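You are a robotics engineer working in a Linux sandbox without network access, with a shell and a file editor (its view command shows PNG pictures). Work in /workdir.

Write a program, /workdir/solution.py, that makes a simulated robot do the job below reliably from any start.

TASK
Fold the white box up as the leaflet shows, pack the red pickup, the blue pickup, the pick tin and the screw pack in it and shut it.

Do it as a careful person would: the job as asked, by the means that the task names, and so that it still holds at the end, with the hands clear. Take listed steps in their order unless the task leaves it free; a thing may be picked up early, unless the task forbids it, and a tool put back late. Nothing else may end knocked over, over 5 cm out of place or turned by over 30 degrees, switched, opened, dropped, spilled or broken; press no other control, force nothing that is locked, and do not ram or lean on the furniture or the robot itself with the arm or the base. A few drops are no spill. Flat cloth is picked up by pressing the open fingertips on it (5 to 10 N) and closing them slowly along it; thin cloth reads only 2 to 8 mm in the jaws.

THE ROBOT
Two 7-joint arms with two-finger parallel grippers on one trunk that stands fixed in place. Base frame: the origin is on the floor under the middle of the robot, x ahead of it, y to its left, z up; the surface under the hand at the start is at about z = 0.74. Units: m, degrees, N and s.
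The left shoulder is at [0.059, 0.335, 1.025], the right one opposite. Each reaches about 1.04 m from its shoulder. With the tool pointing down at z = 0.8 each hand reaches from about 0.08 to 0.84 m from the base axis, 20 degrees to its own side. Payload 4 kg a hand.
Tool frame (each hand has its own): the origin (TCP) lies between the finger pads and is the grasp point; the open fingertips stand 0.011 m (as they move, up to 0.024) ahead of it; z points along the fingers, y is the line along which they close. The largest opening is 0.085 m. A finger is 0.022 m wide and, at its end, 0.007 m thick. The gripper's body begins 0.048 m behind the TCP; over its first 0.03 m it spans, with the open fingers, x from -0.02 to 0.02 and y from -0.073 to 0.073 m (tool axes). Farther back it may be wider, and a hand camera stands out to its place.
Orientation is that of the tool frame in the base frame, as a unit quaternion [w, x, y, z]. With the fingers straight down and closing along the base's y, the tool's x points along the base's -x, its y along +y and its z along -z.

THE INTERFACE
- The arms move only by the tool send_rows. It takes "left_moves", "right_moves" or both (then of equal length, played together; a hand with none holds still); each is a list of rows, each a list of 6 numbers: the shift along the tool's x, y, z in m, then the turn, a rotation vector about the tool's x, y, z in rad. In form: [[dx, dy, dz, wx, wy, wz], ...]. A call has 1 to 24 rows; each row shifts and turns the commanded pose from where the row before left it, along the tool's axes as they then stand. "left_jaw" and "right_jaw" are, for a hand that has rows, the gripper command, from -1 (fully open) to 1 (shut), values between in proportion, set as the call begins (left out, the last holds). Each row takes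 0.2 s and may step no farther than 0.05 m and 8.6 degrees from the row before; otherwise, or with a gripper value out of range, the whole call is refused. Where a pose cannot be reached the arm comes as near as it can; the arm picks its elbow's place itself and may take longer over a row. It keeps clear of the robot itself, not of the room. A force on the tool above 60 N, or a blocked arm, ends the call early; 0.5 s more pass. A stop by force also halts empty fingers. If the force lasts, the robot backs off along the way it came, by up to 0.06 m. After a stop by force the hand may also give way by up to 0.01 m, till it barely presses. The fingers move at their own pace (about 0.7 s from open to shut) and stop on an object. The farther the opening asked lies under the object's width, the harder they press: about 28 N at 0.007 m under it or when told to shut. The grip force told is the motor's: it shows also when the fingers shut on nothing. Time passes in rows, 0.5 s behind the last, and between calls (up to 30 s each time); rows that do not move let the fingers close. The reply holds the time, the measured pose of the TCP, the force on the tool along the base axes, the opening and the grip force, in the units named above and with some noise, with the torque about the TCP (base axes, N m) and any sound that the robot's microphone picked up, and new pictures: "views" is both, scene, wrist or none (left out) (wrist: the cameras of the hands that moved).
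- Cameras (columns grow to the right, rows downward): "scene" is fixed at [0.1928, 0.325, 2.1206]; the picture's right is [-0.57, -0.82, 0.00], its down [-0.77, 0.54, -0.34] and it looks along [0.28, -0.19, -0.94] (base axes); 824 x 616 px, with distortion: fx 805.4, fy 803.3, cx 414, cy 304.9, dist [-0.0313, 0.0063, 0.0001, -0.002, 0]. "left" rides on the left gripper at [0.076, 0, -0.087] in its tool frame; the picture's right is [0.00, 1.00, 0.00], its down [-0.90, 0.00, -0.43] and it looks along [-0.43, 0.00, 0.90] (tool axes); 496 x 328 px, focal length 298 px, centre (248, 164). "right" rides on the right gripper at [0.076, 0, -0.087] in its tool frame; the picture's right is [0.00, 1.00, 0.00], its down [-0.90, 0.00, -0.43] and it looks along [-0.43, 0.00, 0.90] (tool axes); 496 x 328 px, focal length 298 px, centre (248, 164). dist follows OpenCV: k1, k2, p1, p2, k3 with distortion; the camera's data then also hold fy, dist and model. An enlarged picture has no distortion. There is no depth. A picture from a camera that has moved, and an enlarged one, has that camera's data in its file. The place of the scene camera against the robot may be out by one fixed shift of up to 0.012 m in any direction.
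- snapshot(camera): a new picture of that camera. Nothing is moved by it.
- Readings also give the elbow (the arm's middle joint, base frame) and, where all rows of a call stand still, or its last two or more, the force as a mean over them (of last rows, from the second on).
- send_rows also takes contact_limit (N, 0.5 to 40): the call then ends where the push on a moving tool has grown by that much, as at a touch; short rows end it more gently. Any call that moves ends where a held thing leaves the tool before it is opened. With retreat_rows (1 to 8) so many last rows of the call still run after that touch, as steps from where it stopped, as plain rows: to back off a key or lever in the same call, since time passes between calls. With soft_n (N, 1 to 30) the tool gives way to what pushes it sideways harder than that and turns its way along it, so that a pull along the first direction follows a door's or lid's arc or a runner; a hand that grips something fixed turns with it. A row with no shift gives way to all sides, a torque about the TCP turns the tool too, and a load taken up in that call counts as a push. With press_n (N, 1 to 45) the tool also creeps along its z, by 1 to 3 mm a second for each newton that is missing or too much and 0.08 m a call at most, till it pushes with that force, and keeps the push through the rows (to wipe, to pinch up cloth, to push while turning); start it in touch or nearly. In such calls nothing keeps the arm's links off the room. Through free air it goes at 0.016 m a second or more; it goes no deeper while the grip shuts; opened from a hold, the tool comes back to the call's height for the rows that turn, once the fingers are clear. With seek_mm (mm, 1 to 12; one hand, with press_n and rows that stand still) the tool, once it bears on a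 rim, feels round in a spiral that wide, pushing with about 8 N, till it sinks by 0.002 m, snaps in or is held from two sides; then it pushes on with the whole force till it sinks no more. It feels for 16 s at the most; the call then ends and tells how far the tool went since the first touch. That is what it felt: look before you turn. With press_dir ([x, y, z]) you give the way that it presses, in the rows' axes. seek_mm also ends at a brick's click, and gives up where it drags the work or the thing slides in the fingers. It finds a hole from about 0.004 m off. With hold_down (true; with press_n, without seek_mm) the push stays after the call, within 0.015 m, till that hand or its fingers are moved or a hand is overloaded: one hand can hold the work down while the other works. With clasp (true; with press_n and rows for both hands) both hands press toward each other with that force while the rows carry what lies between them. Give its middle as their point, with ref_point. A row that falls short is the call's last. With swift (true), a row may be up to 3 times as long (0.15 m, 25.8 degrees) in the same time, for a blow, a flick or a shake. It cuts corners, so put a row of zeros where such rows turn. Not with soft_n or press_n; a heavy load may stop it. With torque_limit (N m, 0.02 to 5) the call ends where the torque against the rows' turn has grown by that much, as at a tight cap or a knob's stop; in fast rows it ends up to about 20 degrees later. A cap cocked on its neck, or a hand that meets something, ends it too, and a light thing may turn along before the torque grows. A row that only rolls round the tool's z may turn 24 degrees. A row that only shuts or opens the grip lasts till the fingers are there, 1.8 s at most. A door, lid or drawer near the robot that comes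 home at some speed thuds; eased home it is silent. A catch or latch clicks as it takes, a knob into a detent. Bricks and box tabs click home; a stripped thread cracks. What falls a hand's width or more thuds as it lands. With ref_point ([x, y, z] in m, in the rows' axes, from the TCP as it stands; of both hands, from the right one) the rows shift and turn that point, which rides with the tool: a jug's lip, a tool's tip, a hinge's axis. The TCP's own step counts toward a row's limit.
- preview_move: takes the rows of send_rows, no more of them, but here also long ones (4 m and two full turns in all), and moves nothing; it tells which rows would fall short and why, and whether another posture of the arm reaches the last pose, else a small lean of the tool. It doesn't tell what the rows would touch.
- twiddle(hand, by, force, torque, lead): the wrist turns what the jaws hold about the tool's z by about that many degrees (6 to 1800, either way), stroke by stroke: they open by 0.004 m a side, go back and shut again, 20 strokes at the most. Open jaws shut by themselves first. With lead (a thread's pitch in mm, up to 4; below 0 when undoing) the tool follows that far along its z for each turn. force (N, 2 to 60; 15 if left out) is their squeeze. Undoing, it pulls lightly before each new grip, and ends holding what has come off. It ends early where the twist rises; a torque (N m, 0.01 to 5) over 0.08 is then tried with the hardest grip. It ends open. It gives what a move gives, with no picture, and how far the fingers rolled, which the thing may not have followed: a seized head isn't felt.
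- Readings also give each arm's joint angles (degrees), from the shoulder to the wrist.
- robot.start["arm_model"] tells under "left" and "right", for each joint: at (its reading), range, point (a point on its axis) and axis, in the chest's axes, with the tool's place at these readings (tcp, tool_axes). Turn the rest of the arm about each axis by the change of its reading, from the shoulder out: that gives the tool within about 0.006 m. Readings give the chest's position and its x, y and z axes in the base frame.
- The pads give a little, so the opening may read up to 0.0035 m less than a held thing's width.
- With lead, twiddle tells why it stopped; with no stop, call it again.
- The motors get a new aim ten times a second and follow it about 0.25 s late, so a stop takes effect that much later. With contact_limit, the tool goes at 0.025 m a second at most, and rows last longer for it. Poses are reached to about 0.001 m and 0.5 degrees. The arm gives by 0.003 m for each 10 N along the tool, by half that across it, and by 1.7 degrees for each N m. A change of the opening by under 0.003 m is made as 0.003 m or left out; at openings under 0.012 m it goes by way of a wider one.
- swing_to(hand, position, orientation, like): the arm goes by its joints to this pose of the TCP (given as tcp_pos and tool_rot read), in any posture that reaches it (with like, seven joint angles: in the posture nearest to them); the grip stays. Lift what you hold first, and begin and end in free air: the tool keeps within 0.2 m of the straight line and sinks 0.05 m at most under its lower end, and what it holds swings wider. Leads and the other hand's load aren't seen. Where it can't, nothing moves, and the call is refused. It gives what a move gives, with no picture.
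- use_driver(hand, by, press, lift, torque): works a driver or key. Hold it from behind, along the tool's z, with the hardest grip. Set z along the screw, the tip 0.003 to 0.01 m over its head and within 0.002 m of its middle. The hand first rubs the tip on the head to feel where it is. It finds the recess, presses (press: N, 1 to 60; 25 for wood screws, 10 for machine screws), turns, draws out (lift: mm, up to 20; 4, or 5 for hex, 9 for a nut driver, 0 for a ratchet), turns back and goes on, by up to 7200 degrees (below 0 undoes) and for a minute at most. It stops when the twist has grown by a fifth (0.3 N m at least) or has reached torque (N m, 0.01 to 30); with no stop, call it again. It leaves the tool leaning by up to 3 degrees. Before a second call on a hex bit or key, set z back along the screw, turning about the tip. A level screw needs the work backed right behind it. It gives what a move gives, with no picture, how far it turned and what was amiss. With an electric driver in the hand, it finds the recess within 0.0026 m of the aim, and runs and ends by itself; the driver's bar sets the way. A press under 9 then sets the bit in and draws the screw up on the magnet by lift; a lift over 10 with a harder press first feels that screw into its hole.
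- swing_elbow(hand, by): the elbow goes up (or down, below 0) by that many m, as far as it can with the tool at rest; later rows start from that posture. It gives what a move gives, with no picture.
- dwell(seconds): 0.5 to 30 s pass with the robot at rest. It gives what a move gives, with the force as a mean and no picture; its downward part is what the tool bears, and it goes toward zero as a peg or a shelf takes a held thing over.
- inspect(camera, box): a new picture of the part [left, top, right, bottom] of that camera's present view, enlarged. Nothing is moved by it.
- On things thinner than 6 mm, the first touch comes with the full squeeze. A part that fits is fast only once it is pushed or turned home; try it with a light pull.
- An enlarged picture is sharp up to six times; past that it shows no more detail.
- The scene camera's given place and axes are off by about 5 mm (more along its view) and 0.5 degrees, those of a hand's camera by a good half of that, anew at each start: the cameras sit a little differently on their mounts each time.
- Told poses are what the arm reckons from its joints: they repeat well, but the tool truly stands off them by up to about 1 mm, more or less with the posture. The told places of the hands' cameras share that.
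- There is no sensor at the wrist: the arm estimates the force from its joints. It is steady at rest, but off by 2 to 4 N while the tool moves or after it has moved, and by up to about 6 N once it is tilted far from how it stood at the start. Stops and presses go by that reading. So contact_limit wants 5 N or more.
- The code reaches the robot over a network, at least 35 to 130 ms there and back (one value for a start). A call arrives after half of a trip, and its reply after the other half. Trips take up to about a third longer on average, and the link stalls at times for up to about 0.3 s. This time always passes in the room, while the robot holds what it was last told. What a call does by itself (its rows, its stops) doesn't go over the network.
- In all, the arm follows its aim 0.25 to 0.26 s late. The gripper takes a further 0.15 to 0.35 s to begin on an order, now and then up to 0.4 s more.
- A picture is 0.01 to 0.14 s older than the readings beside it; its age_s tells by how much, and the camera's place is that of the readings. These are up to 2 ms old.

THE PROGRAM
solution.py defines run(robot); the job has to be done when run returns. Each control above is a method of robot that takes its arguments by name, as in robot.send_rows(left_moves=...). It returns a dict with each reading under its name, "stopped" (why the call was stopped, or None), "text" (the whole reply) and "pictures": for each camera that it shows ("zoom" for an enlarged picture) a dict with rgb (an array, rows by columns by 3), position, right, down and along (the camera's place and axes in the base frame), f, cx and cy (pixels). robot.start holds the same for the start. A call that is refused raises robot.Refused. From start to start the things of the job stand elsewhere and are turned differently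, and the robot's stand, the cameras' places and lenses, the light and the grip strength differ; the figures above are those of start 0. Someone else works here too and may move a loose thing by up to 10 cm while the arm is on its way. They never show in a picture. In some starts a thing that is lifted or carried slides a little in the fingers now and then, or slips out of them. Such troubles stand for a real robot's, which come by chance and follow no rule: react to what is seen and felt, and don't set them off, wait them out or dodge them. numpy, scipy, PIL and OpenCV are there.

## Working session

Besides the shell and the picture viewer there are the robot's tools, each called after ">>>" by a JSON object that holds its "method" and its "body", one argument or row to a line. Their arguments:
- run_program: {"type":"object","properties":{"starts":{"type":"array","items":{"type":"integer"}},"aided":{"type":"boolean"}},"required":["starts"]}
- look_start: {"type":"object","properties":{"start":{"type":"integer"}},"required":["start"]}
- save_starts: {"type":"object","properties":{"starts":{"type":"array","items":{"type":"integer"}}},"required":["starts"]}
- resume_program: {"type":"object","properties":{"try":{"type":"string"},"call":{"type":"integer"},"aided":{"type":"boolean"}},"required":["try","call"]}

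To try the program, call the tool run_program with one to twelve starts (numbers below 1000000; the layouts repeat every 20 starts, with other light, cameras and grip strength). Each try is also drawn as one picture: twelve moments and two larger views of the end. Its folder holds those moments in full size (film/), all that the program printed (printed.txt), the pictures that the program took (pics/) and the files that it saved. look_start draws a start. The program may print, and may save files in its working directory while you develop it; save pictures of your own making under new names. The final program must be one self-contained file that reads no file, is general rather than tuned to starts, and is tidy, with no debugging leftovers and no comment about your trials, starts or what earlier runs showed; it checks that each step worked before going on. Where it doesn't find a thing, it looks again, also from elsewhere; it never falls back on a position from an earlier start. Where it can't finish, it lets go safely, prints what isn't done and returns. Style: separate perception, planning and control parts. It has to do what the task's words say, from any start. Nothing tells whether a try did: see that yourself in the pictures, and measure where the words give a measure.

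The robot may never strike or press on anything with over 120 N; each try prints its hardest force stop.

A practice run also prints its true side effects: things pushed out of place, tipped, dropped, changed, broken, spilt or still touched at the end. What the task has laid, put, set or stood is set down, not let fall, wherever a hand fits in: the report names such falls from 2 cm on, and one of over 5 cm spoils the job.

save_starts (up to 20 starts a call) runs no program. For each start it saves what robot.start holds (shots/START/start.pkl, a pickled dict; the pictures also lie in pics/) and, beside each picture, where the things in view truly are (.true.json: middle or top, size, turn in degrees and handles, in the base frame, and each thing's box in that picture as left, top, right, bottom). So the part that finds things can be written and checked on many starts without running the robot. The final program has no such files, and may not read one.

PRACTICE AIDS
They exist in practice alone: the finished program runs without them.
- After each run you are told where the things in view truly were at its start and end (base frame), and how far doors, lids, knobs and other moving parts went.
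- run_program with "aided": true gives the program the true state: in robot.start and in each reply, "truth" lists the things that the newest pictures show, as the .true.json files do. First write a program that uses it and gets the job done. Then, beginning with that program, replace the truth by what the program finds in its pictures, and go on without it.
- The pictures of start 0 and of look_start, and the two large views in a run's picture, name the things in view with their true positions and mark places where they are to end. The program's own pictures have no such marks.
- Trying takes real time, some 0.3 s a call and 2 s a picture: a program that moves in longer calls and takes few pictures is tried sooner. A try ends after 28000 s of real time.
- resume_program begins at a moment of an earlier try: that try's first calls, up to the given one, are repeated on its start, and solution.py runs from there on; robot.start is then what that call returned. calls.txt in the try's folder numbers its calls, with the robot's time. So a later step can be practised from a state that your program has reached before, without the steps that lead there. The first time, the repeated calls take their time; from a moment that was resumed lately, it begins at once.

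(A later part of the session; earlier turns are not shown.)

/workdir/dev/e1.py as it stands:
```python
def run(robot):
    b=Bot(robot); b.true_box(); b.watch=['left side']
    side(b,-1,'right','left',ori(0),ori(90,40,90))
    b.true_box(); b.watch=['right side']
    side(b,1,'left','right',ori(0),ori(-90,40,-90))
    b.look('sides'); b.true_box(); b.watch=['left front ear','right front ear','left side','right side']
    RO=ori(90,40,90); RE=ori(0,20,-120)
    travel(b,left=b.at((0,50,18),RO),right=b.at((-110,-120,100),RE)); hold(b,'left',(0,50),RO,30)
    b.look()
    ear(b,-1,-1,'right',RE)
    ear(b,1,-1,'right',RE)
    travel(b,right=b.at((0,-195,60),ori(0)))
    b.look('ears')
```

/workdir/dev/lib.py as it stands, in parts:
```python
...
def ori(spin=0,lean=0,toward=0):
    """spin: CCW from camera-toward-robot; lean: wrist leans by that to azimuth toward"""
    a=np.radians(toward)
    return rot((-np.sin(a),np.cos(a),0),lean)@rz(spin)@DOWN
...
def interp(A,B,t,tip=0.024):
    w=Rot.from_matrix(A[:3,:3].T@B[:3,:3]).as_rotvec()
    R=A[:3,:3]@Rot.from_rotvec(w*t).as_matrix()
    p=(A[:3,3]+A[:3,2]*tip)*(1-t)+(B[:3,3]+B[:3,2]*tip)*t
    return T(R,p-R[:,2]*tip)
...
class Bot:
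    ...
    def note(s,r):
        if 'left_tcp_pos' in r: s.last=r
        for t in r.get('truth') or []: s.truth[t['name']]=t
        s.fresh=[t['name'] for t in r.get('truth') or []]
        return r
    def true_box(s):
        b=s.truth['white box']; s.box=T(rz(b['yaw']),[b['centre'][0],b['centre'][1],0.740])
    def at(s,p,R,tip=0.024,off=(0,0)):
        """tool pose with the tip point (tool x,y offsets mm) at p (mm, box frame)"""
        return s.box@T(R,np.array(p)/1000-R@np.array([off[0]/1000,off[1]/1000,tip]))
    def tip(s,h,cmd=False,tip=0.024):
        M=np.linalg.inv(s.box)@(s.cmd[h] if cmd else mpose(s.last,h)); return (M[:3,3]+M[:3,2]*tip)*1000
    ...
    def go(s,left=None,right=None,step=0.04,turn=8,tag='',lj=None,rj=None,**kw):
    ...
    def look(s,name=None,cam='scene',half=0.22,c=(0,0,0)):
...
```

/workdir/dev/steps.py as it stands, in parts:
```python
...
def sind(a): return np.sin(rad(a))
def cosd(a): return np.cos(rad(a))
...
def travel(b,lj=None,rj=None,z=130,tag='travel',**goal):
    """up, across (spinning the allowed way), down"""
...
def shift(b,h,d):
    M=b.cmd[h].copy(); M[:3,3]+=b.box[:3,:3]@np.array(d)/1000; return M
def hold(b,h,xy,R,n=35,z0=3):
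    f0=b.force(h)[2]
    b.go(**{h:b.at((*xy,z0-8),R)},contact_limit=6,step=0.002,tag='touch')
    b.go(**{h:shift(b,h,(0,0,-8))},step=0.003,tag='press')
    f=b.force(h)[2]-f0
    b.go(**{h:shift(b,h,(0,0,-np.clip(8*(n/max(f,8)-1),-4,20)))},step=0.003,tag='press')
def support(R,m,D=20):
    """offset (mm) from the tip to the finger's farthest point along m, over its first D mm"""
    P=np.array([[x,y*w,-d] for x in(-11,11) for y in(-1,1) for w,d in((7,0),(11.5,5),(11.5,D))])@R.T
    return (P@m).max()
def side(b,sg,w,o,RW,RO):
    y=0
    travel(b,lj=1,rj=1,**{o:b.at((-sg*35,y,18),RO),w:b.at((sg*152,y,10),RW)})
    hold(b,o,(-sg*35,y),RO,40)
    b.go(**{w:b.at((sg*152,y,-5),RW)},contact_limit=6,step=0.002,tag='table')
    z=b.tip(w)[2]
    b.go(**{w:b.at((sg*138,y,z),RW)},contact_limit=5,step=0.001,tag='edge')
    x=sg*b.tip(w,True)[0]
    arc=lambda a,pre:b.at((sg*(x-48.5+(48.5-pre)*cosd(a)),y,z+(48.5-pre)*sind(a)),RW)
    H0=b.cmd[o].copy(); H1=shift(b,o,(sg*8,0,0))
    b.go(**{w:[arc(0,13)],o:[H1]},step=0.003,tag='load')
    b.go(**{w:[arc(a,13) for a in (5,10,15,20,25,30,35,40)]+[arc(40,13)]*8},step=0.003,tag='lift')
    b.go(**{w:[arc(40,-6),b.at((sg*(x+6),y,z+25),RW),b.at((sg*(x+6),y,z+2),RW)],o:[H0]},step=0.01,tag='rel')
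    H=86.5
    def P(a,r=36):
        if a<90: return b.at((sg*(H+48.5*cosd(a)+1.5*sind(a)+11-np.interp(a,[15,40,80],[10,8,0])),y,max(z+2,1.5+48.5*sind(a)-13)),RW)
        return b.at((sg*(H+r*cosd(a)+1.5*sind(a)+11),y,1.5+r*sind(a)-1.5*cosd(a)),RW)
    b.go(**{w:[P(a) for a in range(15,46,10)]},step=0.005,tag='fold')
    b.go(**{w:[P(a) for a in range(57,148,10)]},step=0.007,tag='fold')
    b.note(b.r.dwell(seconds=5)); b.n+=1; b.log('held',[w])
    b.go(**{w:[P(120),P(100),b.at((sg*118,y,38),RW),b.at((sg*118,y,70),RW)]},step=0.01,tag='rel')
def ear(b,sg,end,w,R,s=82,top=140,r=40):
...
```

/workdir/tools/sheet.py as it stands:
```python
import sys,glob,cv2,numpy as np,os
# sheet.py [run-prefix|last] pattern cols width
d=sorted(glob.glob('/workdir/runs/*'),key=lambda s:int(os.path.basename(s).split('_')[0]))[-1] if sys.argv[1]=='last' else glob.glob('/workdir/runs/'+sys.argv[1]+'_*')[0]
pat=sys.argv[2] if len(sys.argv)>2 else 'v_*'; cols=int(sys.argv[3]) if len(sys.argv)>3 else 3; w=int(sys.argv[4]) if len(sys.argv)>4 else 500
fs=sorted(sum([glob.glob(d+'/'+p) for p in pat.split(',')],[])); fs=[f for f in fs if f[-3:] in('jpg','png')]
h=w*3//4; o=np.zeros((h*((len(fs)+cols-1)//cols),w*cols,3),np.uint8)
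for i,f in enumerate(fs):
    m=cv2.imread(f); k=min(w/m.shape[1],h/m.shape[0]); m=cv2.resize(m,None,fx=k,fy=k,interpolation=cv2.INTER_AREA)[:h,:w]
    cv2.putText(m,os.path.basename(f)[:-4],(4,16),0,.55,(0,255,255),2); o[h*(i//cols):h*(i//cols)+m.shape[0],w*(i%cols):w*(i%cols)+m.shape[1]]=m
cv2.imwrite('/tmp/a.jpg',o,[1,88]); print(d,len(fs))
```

```bash
cd /workdir; ./pr 'press|load|lift|rel|fold|held|ear |\{'
```

```text
3 press l [35.3 -0.2 9.1] e[0.3 -0.2 7.6] 0.4d F[-2.3 2.0 18.6]  l.side=0
4 press l [35.4 -0.1 9.2] e[0.4 -0.1 20.2] 0.9d F[-7.3 5.1 42.3]  l.side=0
7 load l [29.6 0.8 10.0] e[2.6 0.8 21.0] 0.9d F[1.3 0.0 2.9] | r [-129.3 -0.5 0.2] e[-0.0 -0.5 -0.2] 0.3d F[-1.4 -0.3 -1.8]  l.side=0
8 lift r [-121.2 -0.3 22.0] e[-0.2 -0.3 -1.2] 0.3d F[1.0 -1.8 -1.4]  l.side=0
9 rel l [37.6 0.3 10.2] e[2.6 0.3 21.2] 0.9d F[-0.1 -0.0 2.7] | r [-149.1 -0.2 1.0] e[-0.8 -0.2 -1.4] 0.3d F[0.5 -0.6 0.2]  l.side=0
10 fold r [-126.3 -0.6 22.1] e[-0.5 -0.6 -0.7] 0.3d F[1.3 -0.8 -2.3]  l.side=0
11 fold r [-69.1 -0.1 21.2] e[-1.0 -0.1 -1.2] 0.3d F[0.0 -0.9 -1.5]  l.side=0
12 held r [-69.0 0.1 21.7] e[-0.9 0.1 -0.7] 0.3d F[0.0 -1.0 -1.4]  l.side=0
13 rel r [-117.9 -0.1 70.1] e[0.1 -0.1 0.1] 0.2d F[0.3 -1.0 -1.2]  l.side=0
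16 press r [-35.6 0.2 9.6] e[-0.6 0.2 7.6] 0.4d F[-1.1 -4.4 13.7]  r.side=0
17 press r [-35.3 0.4 9.5] e[-0.3 0.4 21.0] 0.7d F[-6.9 -11.7 35.5]  r.side=0
21 load l [127.3 0.3 38.0] e[2.3 0.3 20.3] 1.0d F[-0.2 -1.0 3.1] | r [-31.5 3.3 9.5] e[-4.5 3.3 21.0] 1.1d F[-11.8 -8.5 34.3]  r.side=0
22 lift l [119.3 0.3 61.1] e[2.7 0.3 20.6] 1.0d F[0.2 0.0 -0.1]  r.side=0
23 rel l [147.0 -0.7 39.7] e[3.0 -0.7 20.0] 0.9d F[0.6 -1.1 2.1] | r [-30.8 3.8 9.6] e[4.2 3.8 21.0] 1.3d F[-1.9 -5.7 31.2]  r.side=0
24 fold l [128.7 -0.3 42.4] e[2.9 -0.3 19.6] 1.1d F[-0.8 0.1 1.8]  r.side=0
25 fold l [71.6 0.3 44.1] e[3.5 0.3 21.7] 0.8d F[1.4 -1.0 5.5]  r.side=0
26 held l [71.5 0.3 43.7] e[3.3 0.3 21.3] 0.8d F[1.2 -1.1 5.0]  r.side=0
27 rel l [120.4 0.4 89.9] e[2.4 0.4 19.9] 1.0d F[0.9 0.6 0.5]  r.side=0
    {'l.side': 0.0, 'front wall': 0.0, 'r.side': 0.3, 'l.front ear': 0.0, 'wall top': 0.0, 'back wall': 0.0, 'l.back ear': 0.0, 'inner wall': 0.0, 'r.front ear': 0.0, 'r.back ear'
31 press l [4.4 49.9 9.4] e[4.4 -0.1 22.4] 1.1d F[-2.0 -1.0 9.6]  l.front ear=0 l.side=0 r.side=0
32 press l [4.8 49.8 9.0] e[4.8 -0.2 42.0] 2.0d F[-10.2 4.8 50.0]  l.front ear=0 l.side=0 r.side=0
    {'back wall': 0.0, 'r.back ear': 0.0, 'l.front ear': 0.0, 'l.back ear': 0.0, 'r.side': 0.3, 'lid': -0.0, 'l.side': 0.0, 'r.lid wing': 0.0, 'wall top': 0.0, 'front wall': 0.0} 
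35 ear r [-52.2 -52.8 33.7] e[0.3 0.2 0.1] 0.2d F[-1.1 0.8 -1.1]  l.front ear=0 l.side=0 r.side=0
36 held r [-52.2 -52.8 33.7] e[0.3 0.2 0.1] 0.2d F[-1.4 0.7 -1.1]  l.front ear=0 l.side=0 r.side=0
37 rel r [-60.4 -103.0 72.9] e[0.0 0.2 0.4] 0.2d F[-1.2 0.5 0.2]  l.front ear=0 l.side=0 r.side=0
39 ear r [54.4 -50.8 33.7] e[-0.0 0.5 0.5] 0.2d F[1.1 -0.7 0.2]  r.front ear=-0 l.side=0 r.side=0
40 held r [54.7 -51.1 33.9] e[0.3 0.3 0.6] 0.1d F[0.9 -0.9 0.2]  r.front ear=-0 l.side=0 r.side=0
41 rel r [61.4 -103.4 73.5] e[0.5 1.0 1.1] 0.1d F[-2.2 0.1 -3.1]  r.front ear=-0 l.side=0 r.side=0
    {'back wall': 0.0, 'inner wall': -0.0, 'wall top': 0.0, 'r.back ear': 0.0, 'front wall': -0.0, 'l.back ear': 0.0, 'r.side': 0.3, 'lid': -0.0, 'l.side': 0.0, 'r.front ear': -0.0} 
```

```bash
cd /workdir
python3 - <<'E'
s=open('dev/steps.py').read()
a=s.index("    hold(b,o,(-sg*35"); e=s.index("    b.go(**{w:[arc(a,13) for a in (5")
s=s[:a]+'''    b.go(**{w:b.at((sg*152,y,-5),RW)},contact_limit=6,step=0.002,tag='table')
    z=b.tip(w)[2]
    hold(b,o,(-sg*35,y),RO,38)
    x=145
    arc=lambda a,pre:b.at((sg*(x-48.5+(48.5-pre)*cosd(a)),y,z+(48.5-pre)*sind(a)),RW)
    H0=b.cmd[o].copy(); H1=shift(b,o,(sg*8,0,0))
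    b.go(**{w:[arc(0,0),arc(0,13)],o:[H0,H1]},step=0.003,tag='load')
    x=sg*b.tip(w)[0]
'''+s[e:]
open('dev/steps.py','w').write(s)
E
./mk dev/steps.py dev/e1.py
```

```text
(no output)
```

>>> {"method": "run_program", "body": {
  "starts": [2],
  "aided": true
}}

```text
start 2: the program ran to its end; ended at 118 s after 40 calls; force stops 0; side effects: order box is still touched; picture: runs/016_start2/film.png
truly, at the start (base frame, m): white box middle [0.504, 0.146, 0.741], turned -2.0 degrees; red pickup middle [0.416, -0.113, 0.75], turned 70.0 degrees; white box inside top [0.504, 0.147, 0.743], turned -2.0 degrees; blue pickup middle [0.518, -0.115, 0.75], turned 83.0 degrees; pick tin middle [0.604, -0.086, 0.749], turned -160.0 degrees; screw pack middle [0.676, -0.196, 0.749], turned 71.0 degrees; cream dome knob middle [0.51, -0.275, 0.749], turned 90.0 degrees; white box back wall middle [0.508, 0.246, 0.741], turned to -0.0 degrees (shut 90.0, open 0.0); control pot middle [0.489, -0.341, 0.756], turned -82.0 degrees; cream dome knob middle [0.58, -0.275, 0.749], turned 90.0 degrees; white box left back ear middle [0.397, 0.25, 0.741], turned to 0.0 degrees (shut 90.0, open 0.0); control pot middle [0.559, -0.338, 0.756], turned -102.0 degrees; white box lid middle [0.512, 0.342, 0.741], turned to 0.0 degrees (shut 90.0, open 0.0); white box left lid wing middle [0.412, 0.349, 0.741], turned to 0.0 degrees (shut 90.0, open 0.0); white box left side middle [0.393, 0.15, 0.741], turned to 0.0 degrees (shut 90.0, open 0.0); white box right back ear middle [0.618, 0.241, 0.741], turned to 0.0 degrees (shut 90.0, open 0.0)
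truly, at the end (base frame, m): white box middle [0.507, 0.145, 0.741], turned -3.0 degrees; red pickup middle [0.416, -0.113, 0.75], turned 70.0 degrees; white box inside top [0.507, 0.147, 0.743], turned -3.0 degrees; blue pickup middle [0.518, -0.115, 0.75], turned 83.0 degrees; pick tin middle [0.604, -0.086, 0.749], turned -160.0 degrees; white box back wall middle [0.512, 0.246, 0.741], turned to 0.0 degrees (shut 90.0, open 0.0); white box inner wall middle [0.498, -0.009, 0.742], turned to -0.0 degrees (shut 90.0, open 0.0); white box right back ear middle [0.606, 0.24, 0.764], turned to -1.1 degrees (shut 90.0, open 0.0); white box left back ear middle [0.419, 0.251, 0.765], turned to -0.7 degrees (shut 90.0, open 0.0); white box wall top middle [0.5, 0.017, 0.742], turned to -0.0 degrees (shut 90.0, open 0.0); white box right side middle [0.6, 0.14, 0.765], turned to 74.7 degrees (shut 90.0, open 0.0); white box left side middle [0.414, 0.151, 0.765], turned to 74.7 degrees (shut 90.0, open 0.0); white box front wall middle [0.501, 0.045, 0.742], turned to 0.0 degrees (shut 90.0, open 0.0); white box lid middle [0.518, 0.341, 0.741], turned to -0.0 degrees (shut 90.0, open 0.0); white box right front ear middle [0.567, 0.063, 0.772], turned to 78.8 degrees (shut 90.0, open 0.0); white box left front ear middle [0.437, 0.07, 0.772], turned to 79.1 degrees (shut 90.0, open 0.0)
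truly, parts that move: white box back wall turns from 90 (shut) to 0 (open) degrees: -0 at the start, -0 to -0 on the way, 0 at the end; white box left back ear turns from 90 (shut) to 0 (open) degrees: 0 at the start, -6.6 to 0 on the way, -0.7 at the end; white box lid turns from 90 (shut) to 0 (open) degrees: 0 at the start, 0 to 0 on the way, -0 at the end; white box left lid wing turns from 90 (shut) to 0 (open) degrees: 0 at the start, 0 to 0 on the way, 0 at the end; white box left side turns from 90 (shut) to 0 (open) degrees: 0 at the start, 0 to 137.7 on the way, 74.7 at the end; white box right back ear turns from 90 (shut) to 0 (open) degrees: 0 at the start, -3.6 to 0 on the way, -1.1 at the end; white box right side turns from 90 (shut) to 0 (open) degrees: 0 at the start, 0 to 136.2 on the way, 74.7 at the end; white box left front ear turns from 90 (shut) to 0 (open) degrees: -0 at the start, -6.6 to 137 on the way, 79.1 at the end
```

```bash
cd /workdir; ./pr 'load|lift|rel|fold|held|\{'
```

```text
6 load l [34.9 -0.0 9.0] e[7.9 -0.0 16.4] 1.3d F[4.2 1.1 33.3] | r [-145.2 -0.1 0.9] e[-13.2 -0.1 0.7] 1.5d F[-14.5 -4.0 4.5]  l.side=-0
7 lift r [-139.0 0.7 23.3] e[-15.1 0.7 0.3] 1.8d F[-18.2 -4.0 3.8]  l.side=28
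8 rel l [35.6 0.1 8.9] e[0.6 0.1 16.3] 0.5d F[-5.7 4.2 35.3] | r [-151.8 0.0 2.1] e[-0.6 0.0 -0.1] 0.3d F[0.5 -0.3 0.0]  l.side=10
9 fold r [-134.9 0.2 22.0] e[-9.1 0.2 -0.8] 1.0d F[-10.1 -3.2 0.7]  l.side=35
10 fold r [-70.0 1.0 27.1] e[-1.9 1.0 4.7] 0.3d F[-3.0 -2.7 5.3]  l.side=136
11 held r [-69.3 1.1 26.5] e[-1.2 1.1 4.1] 0.3d F[-1.9 -2.1 4.6]  l.side=138
12 rel r [-118.6 0.1 70.1] e[-0.6 0.1 0.1] 0.2d F[-1.1 -1.3 -0.6]  l.side=80
18 load l [144.0 -0.3 5.5] e[12.0 -0.3 6.3] 1.8d F[17.5 0.2 2.1] | r [-34.7 2.1 9.3] e[-7.7 2.1 20.2] 1.3d F[-15.7 -13.5 35.6]  r.side=6
19 lift l [133.0 0.3 31.1] e[10.3 0.3 9.1] 1.5d F[13.5 -0.2 8.4]  r.side=40
20 rel l [149.2 -0.2 1.4] e[-0.8 -0.2 0.2] 0.2d F[0.4 -0.4 1.8] | r [-34.5 2.6 9.6] e[0.5 2.6 20.5] 1.0d F[-6.4 -9.7 32.4]  r.side=17
21 fold l [128.5 -0.2 23.8] e[2.6 -0.2 1.0] 0.2d F[6.1 -1.4 0.3]  r.side=50
22 fold l [71.2 -0.3 27.6] e[3.0 -0.3 5.2] 0.2d F[3.2 -0.2 6.5]  r.side=135
23 held l [70.8 -0.2 27.2] e[2.7 -0.2 4.8] 0.3d F[3.0 -0.1 6.0]  r.side=136
24 rel l [118.2 0.3 69.5] e[0.2 0.3 -0.5] 0.2d F[-0.4 0.7 2.5]  r.side=79
    {'l.side': 79.8, 'r.side': 79.0, 'front wall': 0.0, 'l.front ear': -0.7, 'wall top': -0.0, 'back wall': 0.0, 'r.front ear': -1.1, 'r.back ear': -1.1, 'l.back ear': -0.7, 'inne
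    {'back wall': 0.0, 'r.back ear': -1.1, 'l.back ear': -0.7, 'l.front ear': -0.7, 'r.side': 79.0, 'l.side': 79.8, 'lid': -0.0, 'r.lid wing': 0.0, 'wall top': -0.0, 'l.lid win
33 held r [-53.3 -52.7 35.0] e[-0.8 0.3 1.5] 0.3d F[-0.3 -1.3 0.0]  l.front ear=137 l.side=77 r.side=79
34 rel r [-60.6 -102.7 73.2] e[-0.2 0.6 0.8] 0.3d F[-0.7 -0.3 -2.0]  l.front ear=79 l.side=75 r.side=79
37 held r [53.9 -50.5 34.2] e[-0.5 0.9 1.0] 0.3d F[-1.2 0.1 -1.0]  l.front ear=79 r.front ear=136 l.side=75 r.side=76
38 rel r [61.1 -102.6 73.6] e[0.2 1.8 1.3] 0.3d F[-1.1 -0.4 -0.5]  r.front ear=79 l.side=75 r.side=75
    {'back wall': 0.0, 'inner wall': -0.0, 'r.back ear': -1.1, 'l.back ear': -0.7, 'wall top': -0.0, 'r.side': 74.7, 'l.side': 74.7, 'front wall': 0.0, 'lid': -0.0, 'r.front ear': 78
```

```bash
cd /workdir
python3 - <<'E'
s=open('dev/lib.py').read()
s=s.replace("    def true_box(s):","""    def unload(s,h,d):
        s.cmd[h][:3,3]+=s.box[:3,:3]@np.array(d)/1000
    def true_box(s):""")
open('dev/lib.py','w').write(s)
E
cat > dev/e1.py <<'E'
def chain(f,t,i,r):
    d=lambda a:np.array([0,-cosd(a),sind(a)])
    a=f+t+i
    return np.array([0,-76.5,1.5])+48.2*d(f)+7*d(f+t)+r*d(a), np.array([0,sind(a),cosd(a)])
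def run(robot):
    b=Bot(robot); b.true_box(); b.watch=['front wall','wall top','inner wall','left side','left front ear']
    R=ori(-90); w='right'
    travel(b,z=60,right=b.at((0,-193,8),R))
    z=0.5
    arc=lambda a,pre:b.at((0,-76.5-11-(100-pre)*cosd(a),z+(100-pre)*sind(a)),R)
    b.go(right=[b.at((0,-193,z),R),arc(0,8)],step=0.003,tag='load')
    for a in (10,20,30):
        b.go(right=[arc(a-5,9),arc(a,9)],step=0.004,tag='lift')
    b.go(right=[arc(30,9)]*8,tag='wait')
    b.go(right=[arc(30,-10),b.at((0,-195,40),R),b.at((0,-195,2),R)],step=0.01,tag='rel')
    P=lambda a:b.at((0,-76.5-100*cosd(a)-12+np.interp(a,[10,40,80],[8,6,0]),max(2,100*sind(a)-18)),R)
    b.go(right=[P(a) for a in range(10,41,10)],step=0.007,tag='fold')
    b.go(right=[P(a) for a in range(50,71,10)],step=0.007,tag='fold')
    b.go(right=[P(a) for a in range(80,91,10)],step=0.007,tag='fold')
    b.look('a',c=(0,-60,30),half=0.16)
    def Q(th):
        p,m=chain(90,th*.55,th*.45,30); return b.at(p-m*(1.5+support(R,m,5)),R)
    for th in (20,40,60,80,100,120):
        b.go(right=[Q(th-10),Q(th)],step=0.005,tag=f'th{th}')
    b.note(robot.dwell(seconds=5)); b.n+=1
    b.look('b',c=(0,-60,30),half=0.16)
    b.go(right=[Q(100),Q(80),Q(60),Q(40),b.at((0,-110,110),R),b.at((0,-160,130),R)],step=0.01,tag='rel')
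    b.look('c',c=(0,-60,30),half=0.16)
E
./mk dev/steps.py dev/e1.py
```

```text
(no output)
```

>>> {"method": "resume_program", "body": {
  "try": "016_start2",
  "call": 40,
  "aided": true
}}

```text
start 2: the program ran to its end; ended at 158 s after 22 calls; force stops 0; side effects: order box is still touched; picture: runs/017_start2/film.png
truly, at the start (base frame, m): white box middle [0.504, 0.146, 0.741], turned -2.0 degrees; red pickup middle [0.416, -0.113, 0.75], turned 70.0 degrees; white box inside top [0.504, 0.147, 0.743], turned -2.0 degrees; blue pickup middle [0.518, -0.115, 0.75], turned 83.0 degrees; pick tin middle [0.604, -0.086, 0.749], turned -160.0 degrees; screw pack middle [0.676, -0.196, 0.749], turned 71.0 degrees; cream dome knob middle [0.51, -0.275, 0.749], turned 90.0 degrees; white box back wall middle [0.508, 0.246, 0.741], turned to -0.0 degrees (shut 90.0, open 0.0); control pot middle [0.489, -0.341, 0.756], turned -82.0 degrees; cream dome knob middle [0.58, -0.275, 0.749], turned 90.0 degrees; white box left back ear middle [0.397, 0.25, 0.741], turned to 0.0 degrees (shut 90.0, open 0.0); control pot middle [0.559, -0.338, 0.756], turned -102.0 degrees; white box lid middle [0.512, 0.342, 0.741], turned to 0.0 degrees (shut 90.0, open 0.0); white box left lid wing middle [0.412, 0.349, 0.741], turned to 0.0 degrees (shut 90.0, open 0.0); white box left side middle [0.393, 0.15, 0.741], turned to 0.0 degrees (shut 90.0, open 0.0); white box right back ear middle [0.618, 0.241, 0.741], turned to 0.0 degrees (shut 90.0, open 0.0)
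truly, at the end (base frame, m): white box middle [0.508, 0.146, 0.741], turned -3.0 degrees; red pickup middle [0.416, -0.113, 0.75], turned 70.0 degrees; white box inside top [0.508, 0.148, 0.743], turned -3.0 degrees; blue pickup middle [0.518, -0.115, 0.75], turned 83.0 degrees; pick tin middle [0.604, -0.086, 0.749], turned -160.0 degrees; screw pack middle [0.676, -0.196, 0.749], turned 71.0 degrees; white box back wall middle [0.513, 0.247, 0.742], turned to 0.0 degrees (shut 90.0, open 0.0); white box right back ear middle [0.605, 0.241, 0.765], turned to -1.1 degrees (shut 90.0, open 0.0); white box left back ear middle [0.422, 0.251, 0.765], turned to -0.7 degrees (shut 90.0, open 0.0); white box inner wall middle [0.502, 0.043, 0.807], turned to 1.3 degrees (shut 90.0, open 0.0); white box right side middle [0.599, 0.141, 0.765], turned to 79.2 degrees (shut 90.0, open 0.0); white box left side middle [0.417, 0.151, 0.765], turned to 80.0 degrees (shut 90.0, open 0.0); white box wall top middle [0.502, 0.038, 0.781], turned to 50.5 degrees (shut 90.0, open 0.0); white box lid middle [0.518, 0.342, 0.742], turned to -0.0 degrees (shut 90.0, open 0.0); white box front wall middle [0.503, 0.053, 0.76], turned to 48.4 degrees (shut 90.0, open 0.0); white box right front ear middle [0.566, 0.064, 0.77], turned to 78.8 degrees (shut 90.0, open 0.0)
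truly, parts that move: white box back wall turns from 90 (shut) to 0 (open) degrees: -0 at the start, -0 to -0 on the way, 0 at the end; white box left back ear turns from 90 (shut) to 0 (open) degrees: 0 at the start, -6.6 to 0 on the way, -0.7 at the end; white box lid turns from 90 (shut) to 0 (open) degrees: 0 at the start, 0 to 0 on the way, -0 at the end; white box left lid wing turns from 90 (shut) to 0 (open) degrees: 0 at the start, 0 to 0 on the way, 0 at the end; white box left side turns from 90 (shut) to 0 (open) degrees: 0 at the start, 0 to 137.7 on the way, 80 at the end; white box right back ear turns from 90 (shut) to 0 (open) degrees: 0 at the start, -3.6 to 0 on the way, -1.1 at the end; white box right side turns from 90 (shut) to 0 (open) degrees: 0 at the start, 0 to 136.2 on the way, 79.2 at the end; white box left front ear turns from 90 (shut) to 0 (open) degrees: -0 at the start, -6.6 to 137 on the way, 103.3 at the end
```

```bash
cd /workdir; ./pr; python3 tools/sheet.py last 'v_*' 3 520
```

```text
1 travel r [-0.1 -193.2 8.0] e[-0.1 -0.2 0.0] 0.2d F[0.6 -1.7 -0.8]  front wall=0 wall top=-0 inner wall=-0 l.side=75
2 load r [-0.2 -188.1 1.0] e[-0.2 -8.6 0.5] 1.0d F[-1.9 -10.9 2.1]  front wall=-0 wall top=-0 inner wall=-0 l.side=75 l.front ear=79
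3 lift r [0.0 -186.4 14.8] e[0.0 -9.2 -1.5] 1.1d F[-0.7 -11.5 0.6]  front wall=3 wall top=5 inner wall=5 l.side=75 l.front ear=79
4 lift r [0.5 -181.4 31.2] e[0.5 -8.4 -0.4] 1.0d F[-0.2 -10.1 0.8]  front wall=6 wall top=12 inner wall=11 l.side=75 l.front ear=79
5 lift r [0.8 -171.9 46.3] e[0.8 -5.6 0.3] 0.7d F[-0.9 -8.8 -0.7]  front wall=10 wall top=22 inner wall=14 l.side=75 l.front ear=79
6 wait r [0.7 -171.3 46.7] e[0.7 -5.0 0.7] 0.5d F[-1.2 -8.2 -0.8]  front wall=10 wall top=23 inner wall=14 l.side=75 l.front ear=79
7 rel r [-0.0 -195.6 2.4] e[-0.0 -0.6 0.4] 0.2d F[0.6 -0.6 -0.5]  front wall=0 wall top=6 inner wall=-1 l.side=75 l.front ear=79
8 fold r [0.1 -162.3 47.7] e[0.1 -3.1 1.4] 0.5d F[-2.6 -6.9 1.9]  front wall=5 wall top=42 inner wall=14 l.side=75 l.front ear=79
9 fold r [0.1 -122.6 76.6] e[0.1 -1.4 0.6] 0.3d F[-0.8 -3.6 -0.1]  front wall=33 wall top=53 inner wall=13 l.side=75 l.front ear=79
10 fold r [0.2 -88.8 83.1] e[0.2 -0.3 1.1] 0.2d F[2.7 -3.3 1.7]  front wall=55 wall top=58 inner wall=12 l.side=75 l.front ear=79
    {'inner wall': 11.6, 'back wall': 0.0, 'wall top': 58.2, 'front wall': 54.6, 'r.back ear': -1.1, 'l.front ear': 79.1, 'l.back ear': -0.7, 'r.front ear': 78.8, 'r.side': 74.7, 'le
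13 th20 r [0.1 -76.0 89.7] e[0.1 0.0 0.9] 0.2d F[-1.0 -2.3 0.6]  front wall=69 wall top=49 inner wall=8 l.side=75 l.front ear=83
14 th40 r [-0.1 -62.2 86.4] e[-0.1 0.0 0.8] 0.1d F[-0.0 -1.6 0.6]  front wall=77 wall top=51 inner wall=8 l.side=75 l.front ear=85
15 th60 r [0.2 -49.5 78.8] e[0.2 0.7 2.2] 0.3d F[-0.5 -2.1 2.3]  front wall=83 wall top=55 inner wall=10 l.side=76 l.front ear=96
16 th80 r [-0.2 -41.1 67.8] e[-0.2 1.6 4.5] 0.5d F[0.1 -1.5 5.4]  front wall=87 wall top=62 inner wall=13 l.side=79 l.front ear=104
17 th100 r [0.0 -37.5 56.9] e[0.0 3.1 5.0] 0.6d F[0.0 -0.1 7.3]  front wall=88 wall top=73 inner wall=14 l.side=84 l.front ear=108
18 th120 r [-0.0 -38.3 49.5] e[-0.0 2.4 5.9] 0.3d F[-2.0 0.5 7.4]  front wall=86 wall top=87 inner wall=12 l.side=90 l.front ear=103
    {'inner wall': 10.7, 'back wall': 0.0, 'wall top': 89.4, 'front wall': 86.3, 'l.front ear': 103.3, 'r.front ear': 104.2, 'r.back ear': -1.1, 'l.back ear': -0.7, 'l.side': 90.3, 'r
21 rel r [0.3 -160.3 130.7] e[0.3 -0.3 0.7] 0.2d F[-0.2 -1.1 -1.8]  front wall=48 wall top=50 inner wall=1 l.side=80
    {'back wall': 0.0, 'r.back ear': -1.1, 'l.back ear': -0.7, 'inner wall': 1.3, 'r.side': 79.2, 'l.side': 80.0, 'wall top': 50.5, 'lid': -0.0, 'front wall': 48.4, 'r.front ear': 78
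/workdir/runs/017_start2 3
```

View /tmp/a.jpg

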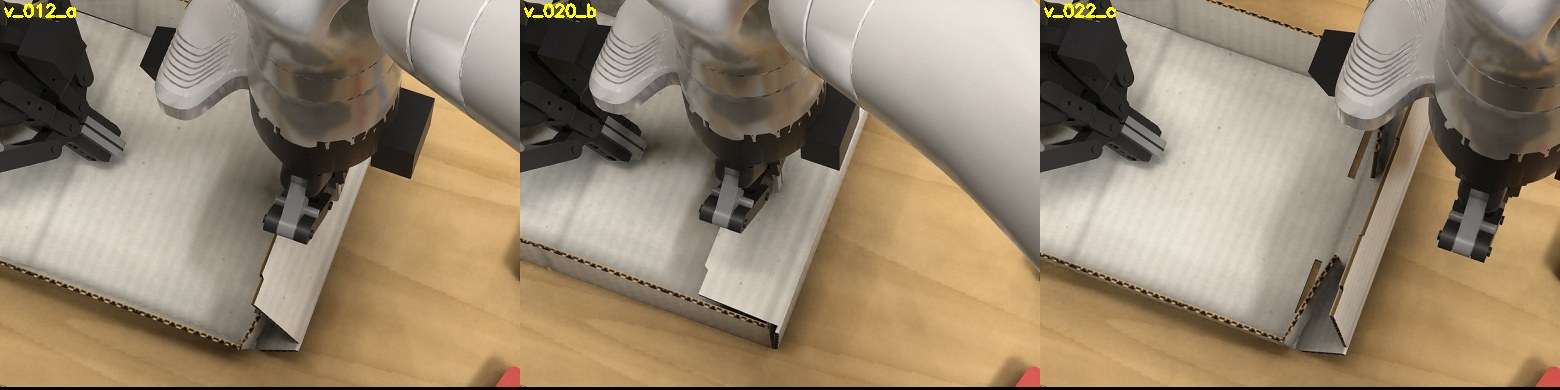

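```bash
cd /workdir; ls; cat dev/lib.py
```

```text
__pycache__
dev
mk
pics
pr
runs
shots
solution.py
start0
tools
import re, numpy as np, pickle, cv2
from scipy.spatial.transform import Rotation as Rot
np.set_printoptions(suppress=True, linewidth=200, precision=4)
def unit(v):
    v=np.asarray(v,float); return v/np.linalg.norm(v)
def T(R=np.eye(3),p=(0,0,0)):
    M=np.eye(4); M[:3,:3]=R; M[:3,3]=p; return M
def rot(axis,deg): return Rot.from_rotvec(unit(axis)*np.radians(deg)).as_matrix()
def rx(d): return rot((1,0,0),d)
def ry(d): return rot((0,1,0),d)
def rz(d): return rot((0,0,1),d)
DOWN=np.diag([-1.,1,-1])
def ori(spin=0,lean=0,toward=0):
    """spin: CCW from camera-toward-robot; lean: wrist leans by that to azimuth toward"""
    a=np.radians(toward)
    return rot((-np.sin(a),np.cos(a),0),lean)@rz(spin)@DOWN
def mpose(r,h):
    q=r[h+'_tool_rot']; return T(Rot.from_quat([q[1],q[2],q[3],q[0]]).as_matrix(),r[h+'_tcp_pos'])
def interp(A,B,t,tip=0.024):
    w=Rot.from_matrix(A[:3,:3].T@B[:3,:3]).as_rotvec()
    R=A[:3,:3]@Rot.from_rotvec(w*t).as_matrix()
    p=(A[:3,3]+A[:3,2]*tip)*(1-t)+(B[:3,3]+B[:3,2]*tip)*t
    return T(R,p-R[:,2]*tip)
def row(A,B):
    D=np.linalg.inv(A)@B
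    return [float(x) for x in np.r_[D[:3,3],Rot.from_matrix(D[:3,:3]).as_rotvec()]]
import builtins
def print(*a,**k):
    with open('log.txt','a') as f: builtins.print(*a,file=f,**k)
class Bot:
    def __init__(s,robot):
        s.r=robot; s.last=robot.start; s.cmd={h:mpose(s.last,h) for h in('left','right')}; s.truth={}; s.n=0; s.note(robot.start); s.box=np.eye(4); s.verbose=True; s.watch=[]
    def note(s,r):
        if 'left_tcp_pos' in r: s.last=r
        for t in r.get('truth') or []: s.truth[t['name']]=t
        s.fresh=[t['name'] for t in r.get('truth') or []]
        return r
    def unload(s,h,d):
        s.cmd[h][:3,3]+=s.box[:3,:3]@np.array(d)/1000
    def true_box(s):
        b=s.truth['white box']; s.box=T(rz(b['yaw']),[b['centre'][0],b['centre'][1],0.740])
    def at(s,p,R,tip=0.024,off=(0,0)):
        """tool pose with the tip point (tool x,y offsets mm) at p (mm, box frame)"""
        return s.box@T(R,np.array(p)/1000-R@np.array([off[0]/1000,off[1]/1000,tip]))
    def tip(s,h,cmd=False,tip=0.024):
        M=np.linalg.inv(s.box)@(s.cmd[h] if cmd else mpose(s.last,h)); return (M[:3,3]+M[:3,2]*tip)*1000
    def force(s,h): return s.box[:3,:3].T@np.array(s.last[h+'_wrist_force'])
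    def log(s,tag,hs=('left','right')):
        f=lambda v:'['+' '.join(f'{x:.1f}' for x in v)+']'
        print(s.n,tag,' | '.join(f"{h[0]} {f(s.tip(h))} e{f(s.tip(h)-s.tip(h,True))} {np.degrees(np.linalg.norm(row(s.cmd[h],mpose(s.last,h))[3:])):.1f}d F{f(s.force(h))} w{s.last[h+'_width']*1000:.1f}" for h in hs), (s.last['stopped'] or '')[:70], *[l for l in s.last['text'].split('\n') if re.search('sound|heard|click|thud',l)], *[f"{n}={s.truth['white box '+n]['now']:.0f}" for n in s.watch if 'white box '+n in s.fresh])
    def go(s,left=None,right=None,step=0.04,turn=8,tag='',lj=None,rj=None,**kw):
        W={h:(w if isinstance(w,list) else [w]) for h,w in(('left',left),('right',right)) if w is not None}
        n=max(len(w) for w in W.values())
        for w in W.values(): w+= [w[-1]]*(n-len(w))
        P={h:[s.cmd[h]] for h in W}
        for i in range(n):
            k=1
            for h in W:
                d=row(P[h][-1],W[h][i]); k=max(k,int(np.ceil(np.linalg.norm(d[:3])/step-1e-6)),int(np.ceil(np.degrees(np.linalg.norm(d[3:]))/turn-1e-6)))
            for h in W:
                A=P[h][-1]; P[h]+=[interp(A,W[h][i],(j+1)/k) for j in range(k)]
        N=len(next(iter(P.values())))-1
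        for a in range(0,N,24):
            b=min(N,a+24); args=dict(kw)
            for h in W: args[h+'_moves']=[row(P[h][i],P[h][i+1]) for i in range(a,b)]
            if lj is not None: args['left_jaw']=lj
            if rj is not None: args['right_jaw']=rj
            r=s.note(s.r.send_rows(**args)); s.n+=1
            for h in W: s.cmd[h]=P[h][b]
            if r['stopped'] or 'press_n' in kw:
                m=re.search(r'row (\d+)',r['stopped'] or '')
                for h in W:
                    M=mpose(r,h)
                    if m and 'press_n' not in kw:
                        i=a+int(m.group(1))-1; A,B=P[h][i],P[h][i+1]; d=B[:3,3]-A[:3,3]
                        s.cmd[h]=interp(A,B,(M[:3,3]-A[:3,3])@d/(d@d) if d@d>1e-10 else 0)
                    else: s.cmd[h][:3,3]=M[:3,3]
                if s.verbose: s.log(tag,list(W))
                return r
        if s.verbose: s.log(tag,list(W))
        return r
    def angles(s):
        print('   ',{n[10:]:s.truth[n]['now'] for n in s.fresh if 'now' in s.truth[n]}, [(s.truth[n]['centre'],s.truth[n]['yaw'],s.truth[n]['tilt']) for n in s.fresh if n=='white box'])
    def look(s,name=None,cam='scene',half=0.22,c=(0,0,0)):
        if cam=='scene':
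            p=s.r.start['pictures'].get('scene') if hasattr(s,'scene')==False else s.scene
            if p is None: p=s.r.snapshot(camera='scene')['pictures']['scene']; s.n+=1
            s.scene=p
            d=(s.box@np.r_[np.array(c)/1000,1])[:3]-p['position']; z=d@p['along']; u=p['cx']+p['f']*(d@p['right'])/z; v=p['cy']+p['f']*(d@p['down'])/z; k=p['f']*half/z
            r=s.r.inspect(camera='scene',box=[int(max(0,u-k)),int(max(0,v-k*.75)),int(min(823,u+k)),int(min(615,v+k*.75))]); pic=r['pictures']['zoom']
        else:
            r=s.r.snapshot(camera=cam); pic=r['pictures'][cam]
        s.note(r); s.n+=1
        if name: cv2.imwrite(f'v_{s.n:03d}_{name}.jpg',pic['rgb'][...,::-1])
        s.angles(); return pic
```

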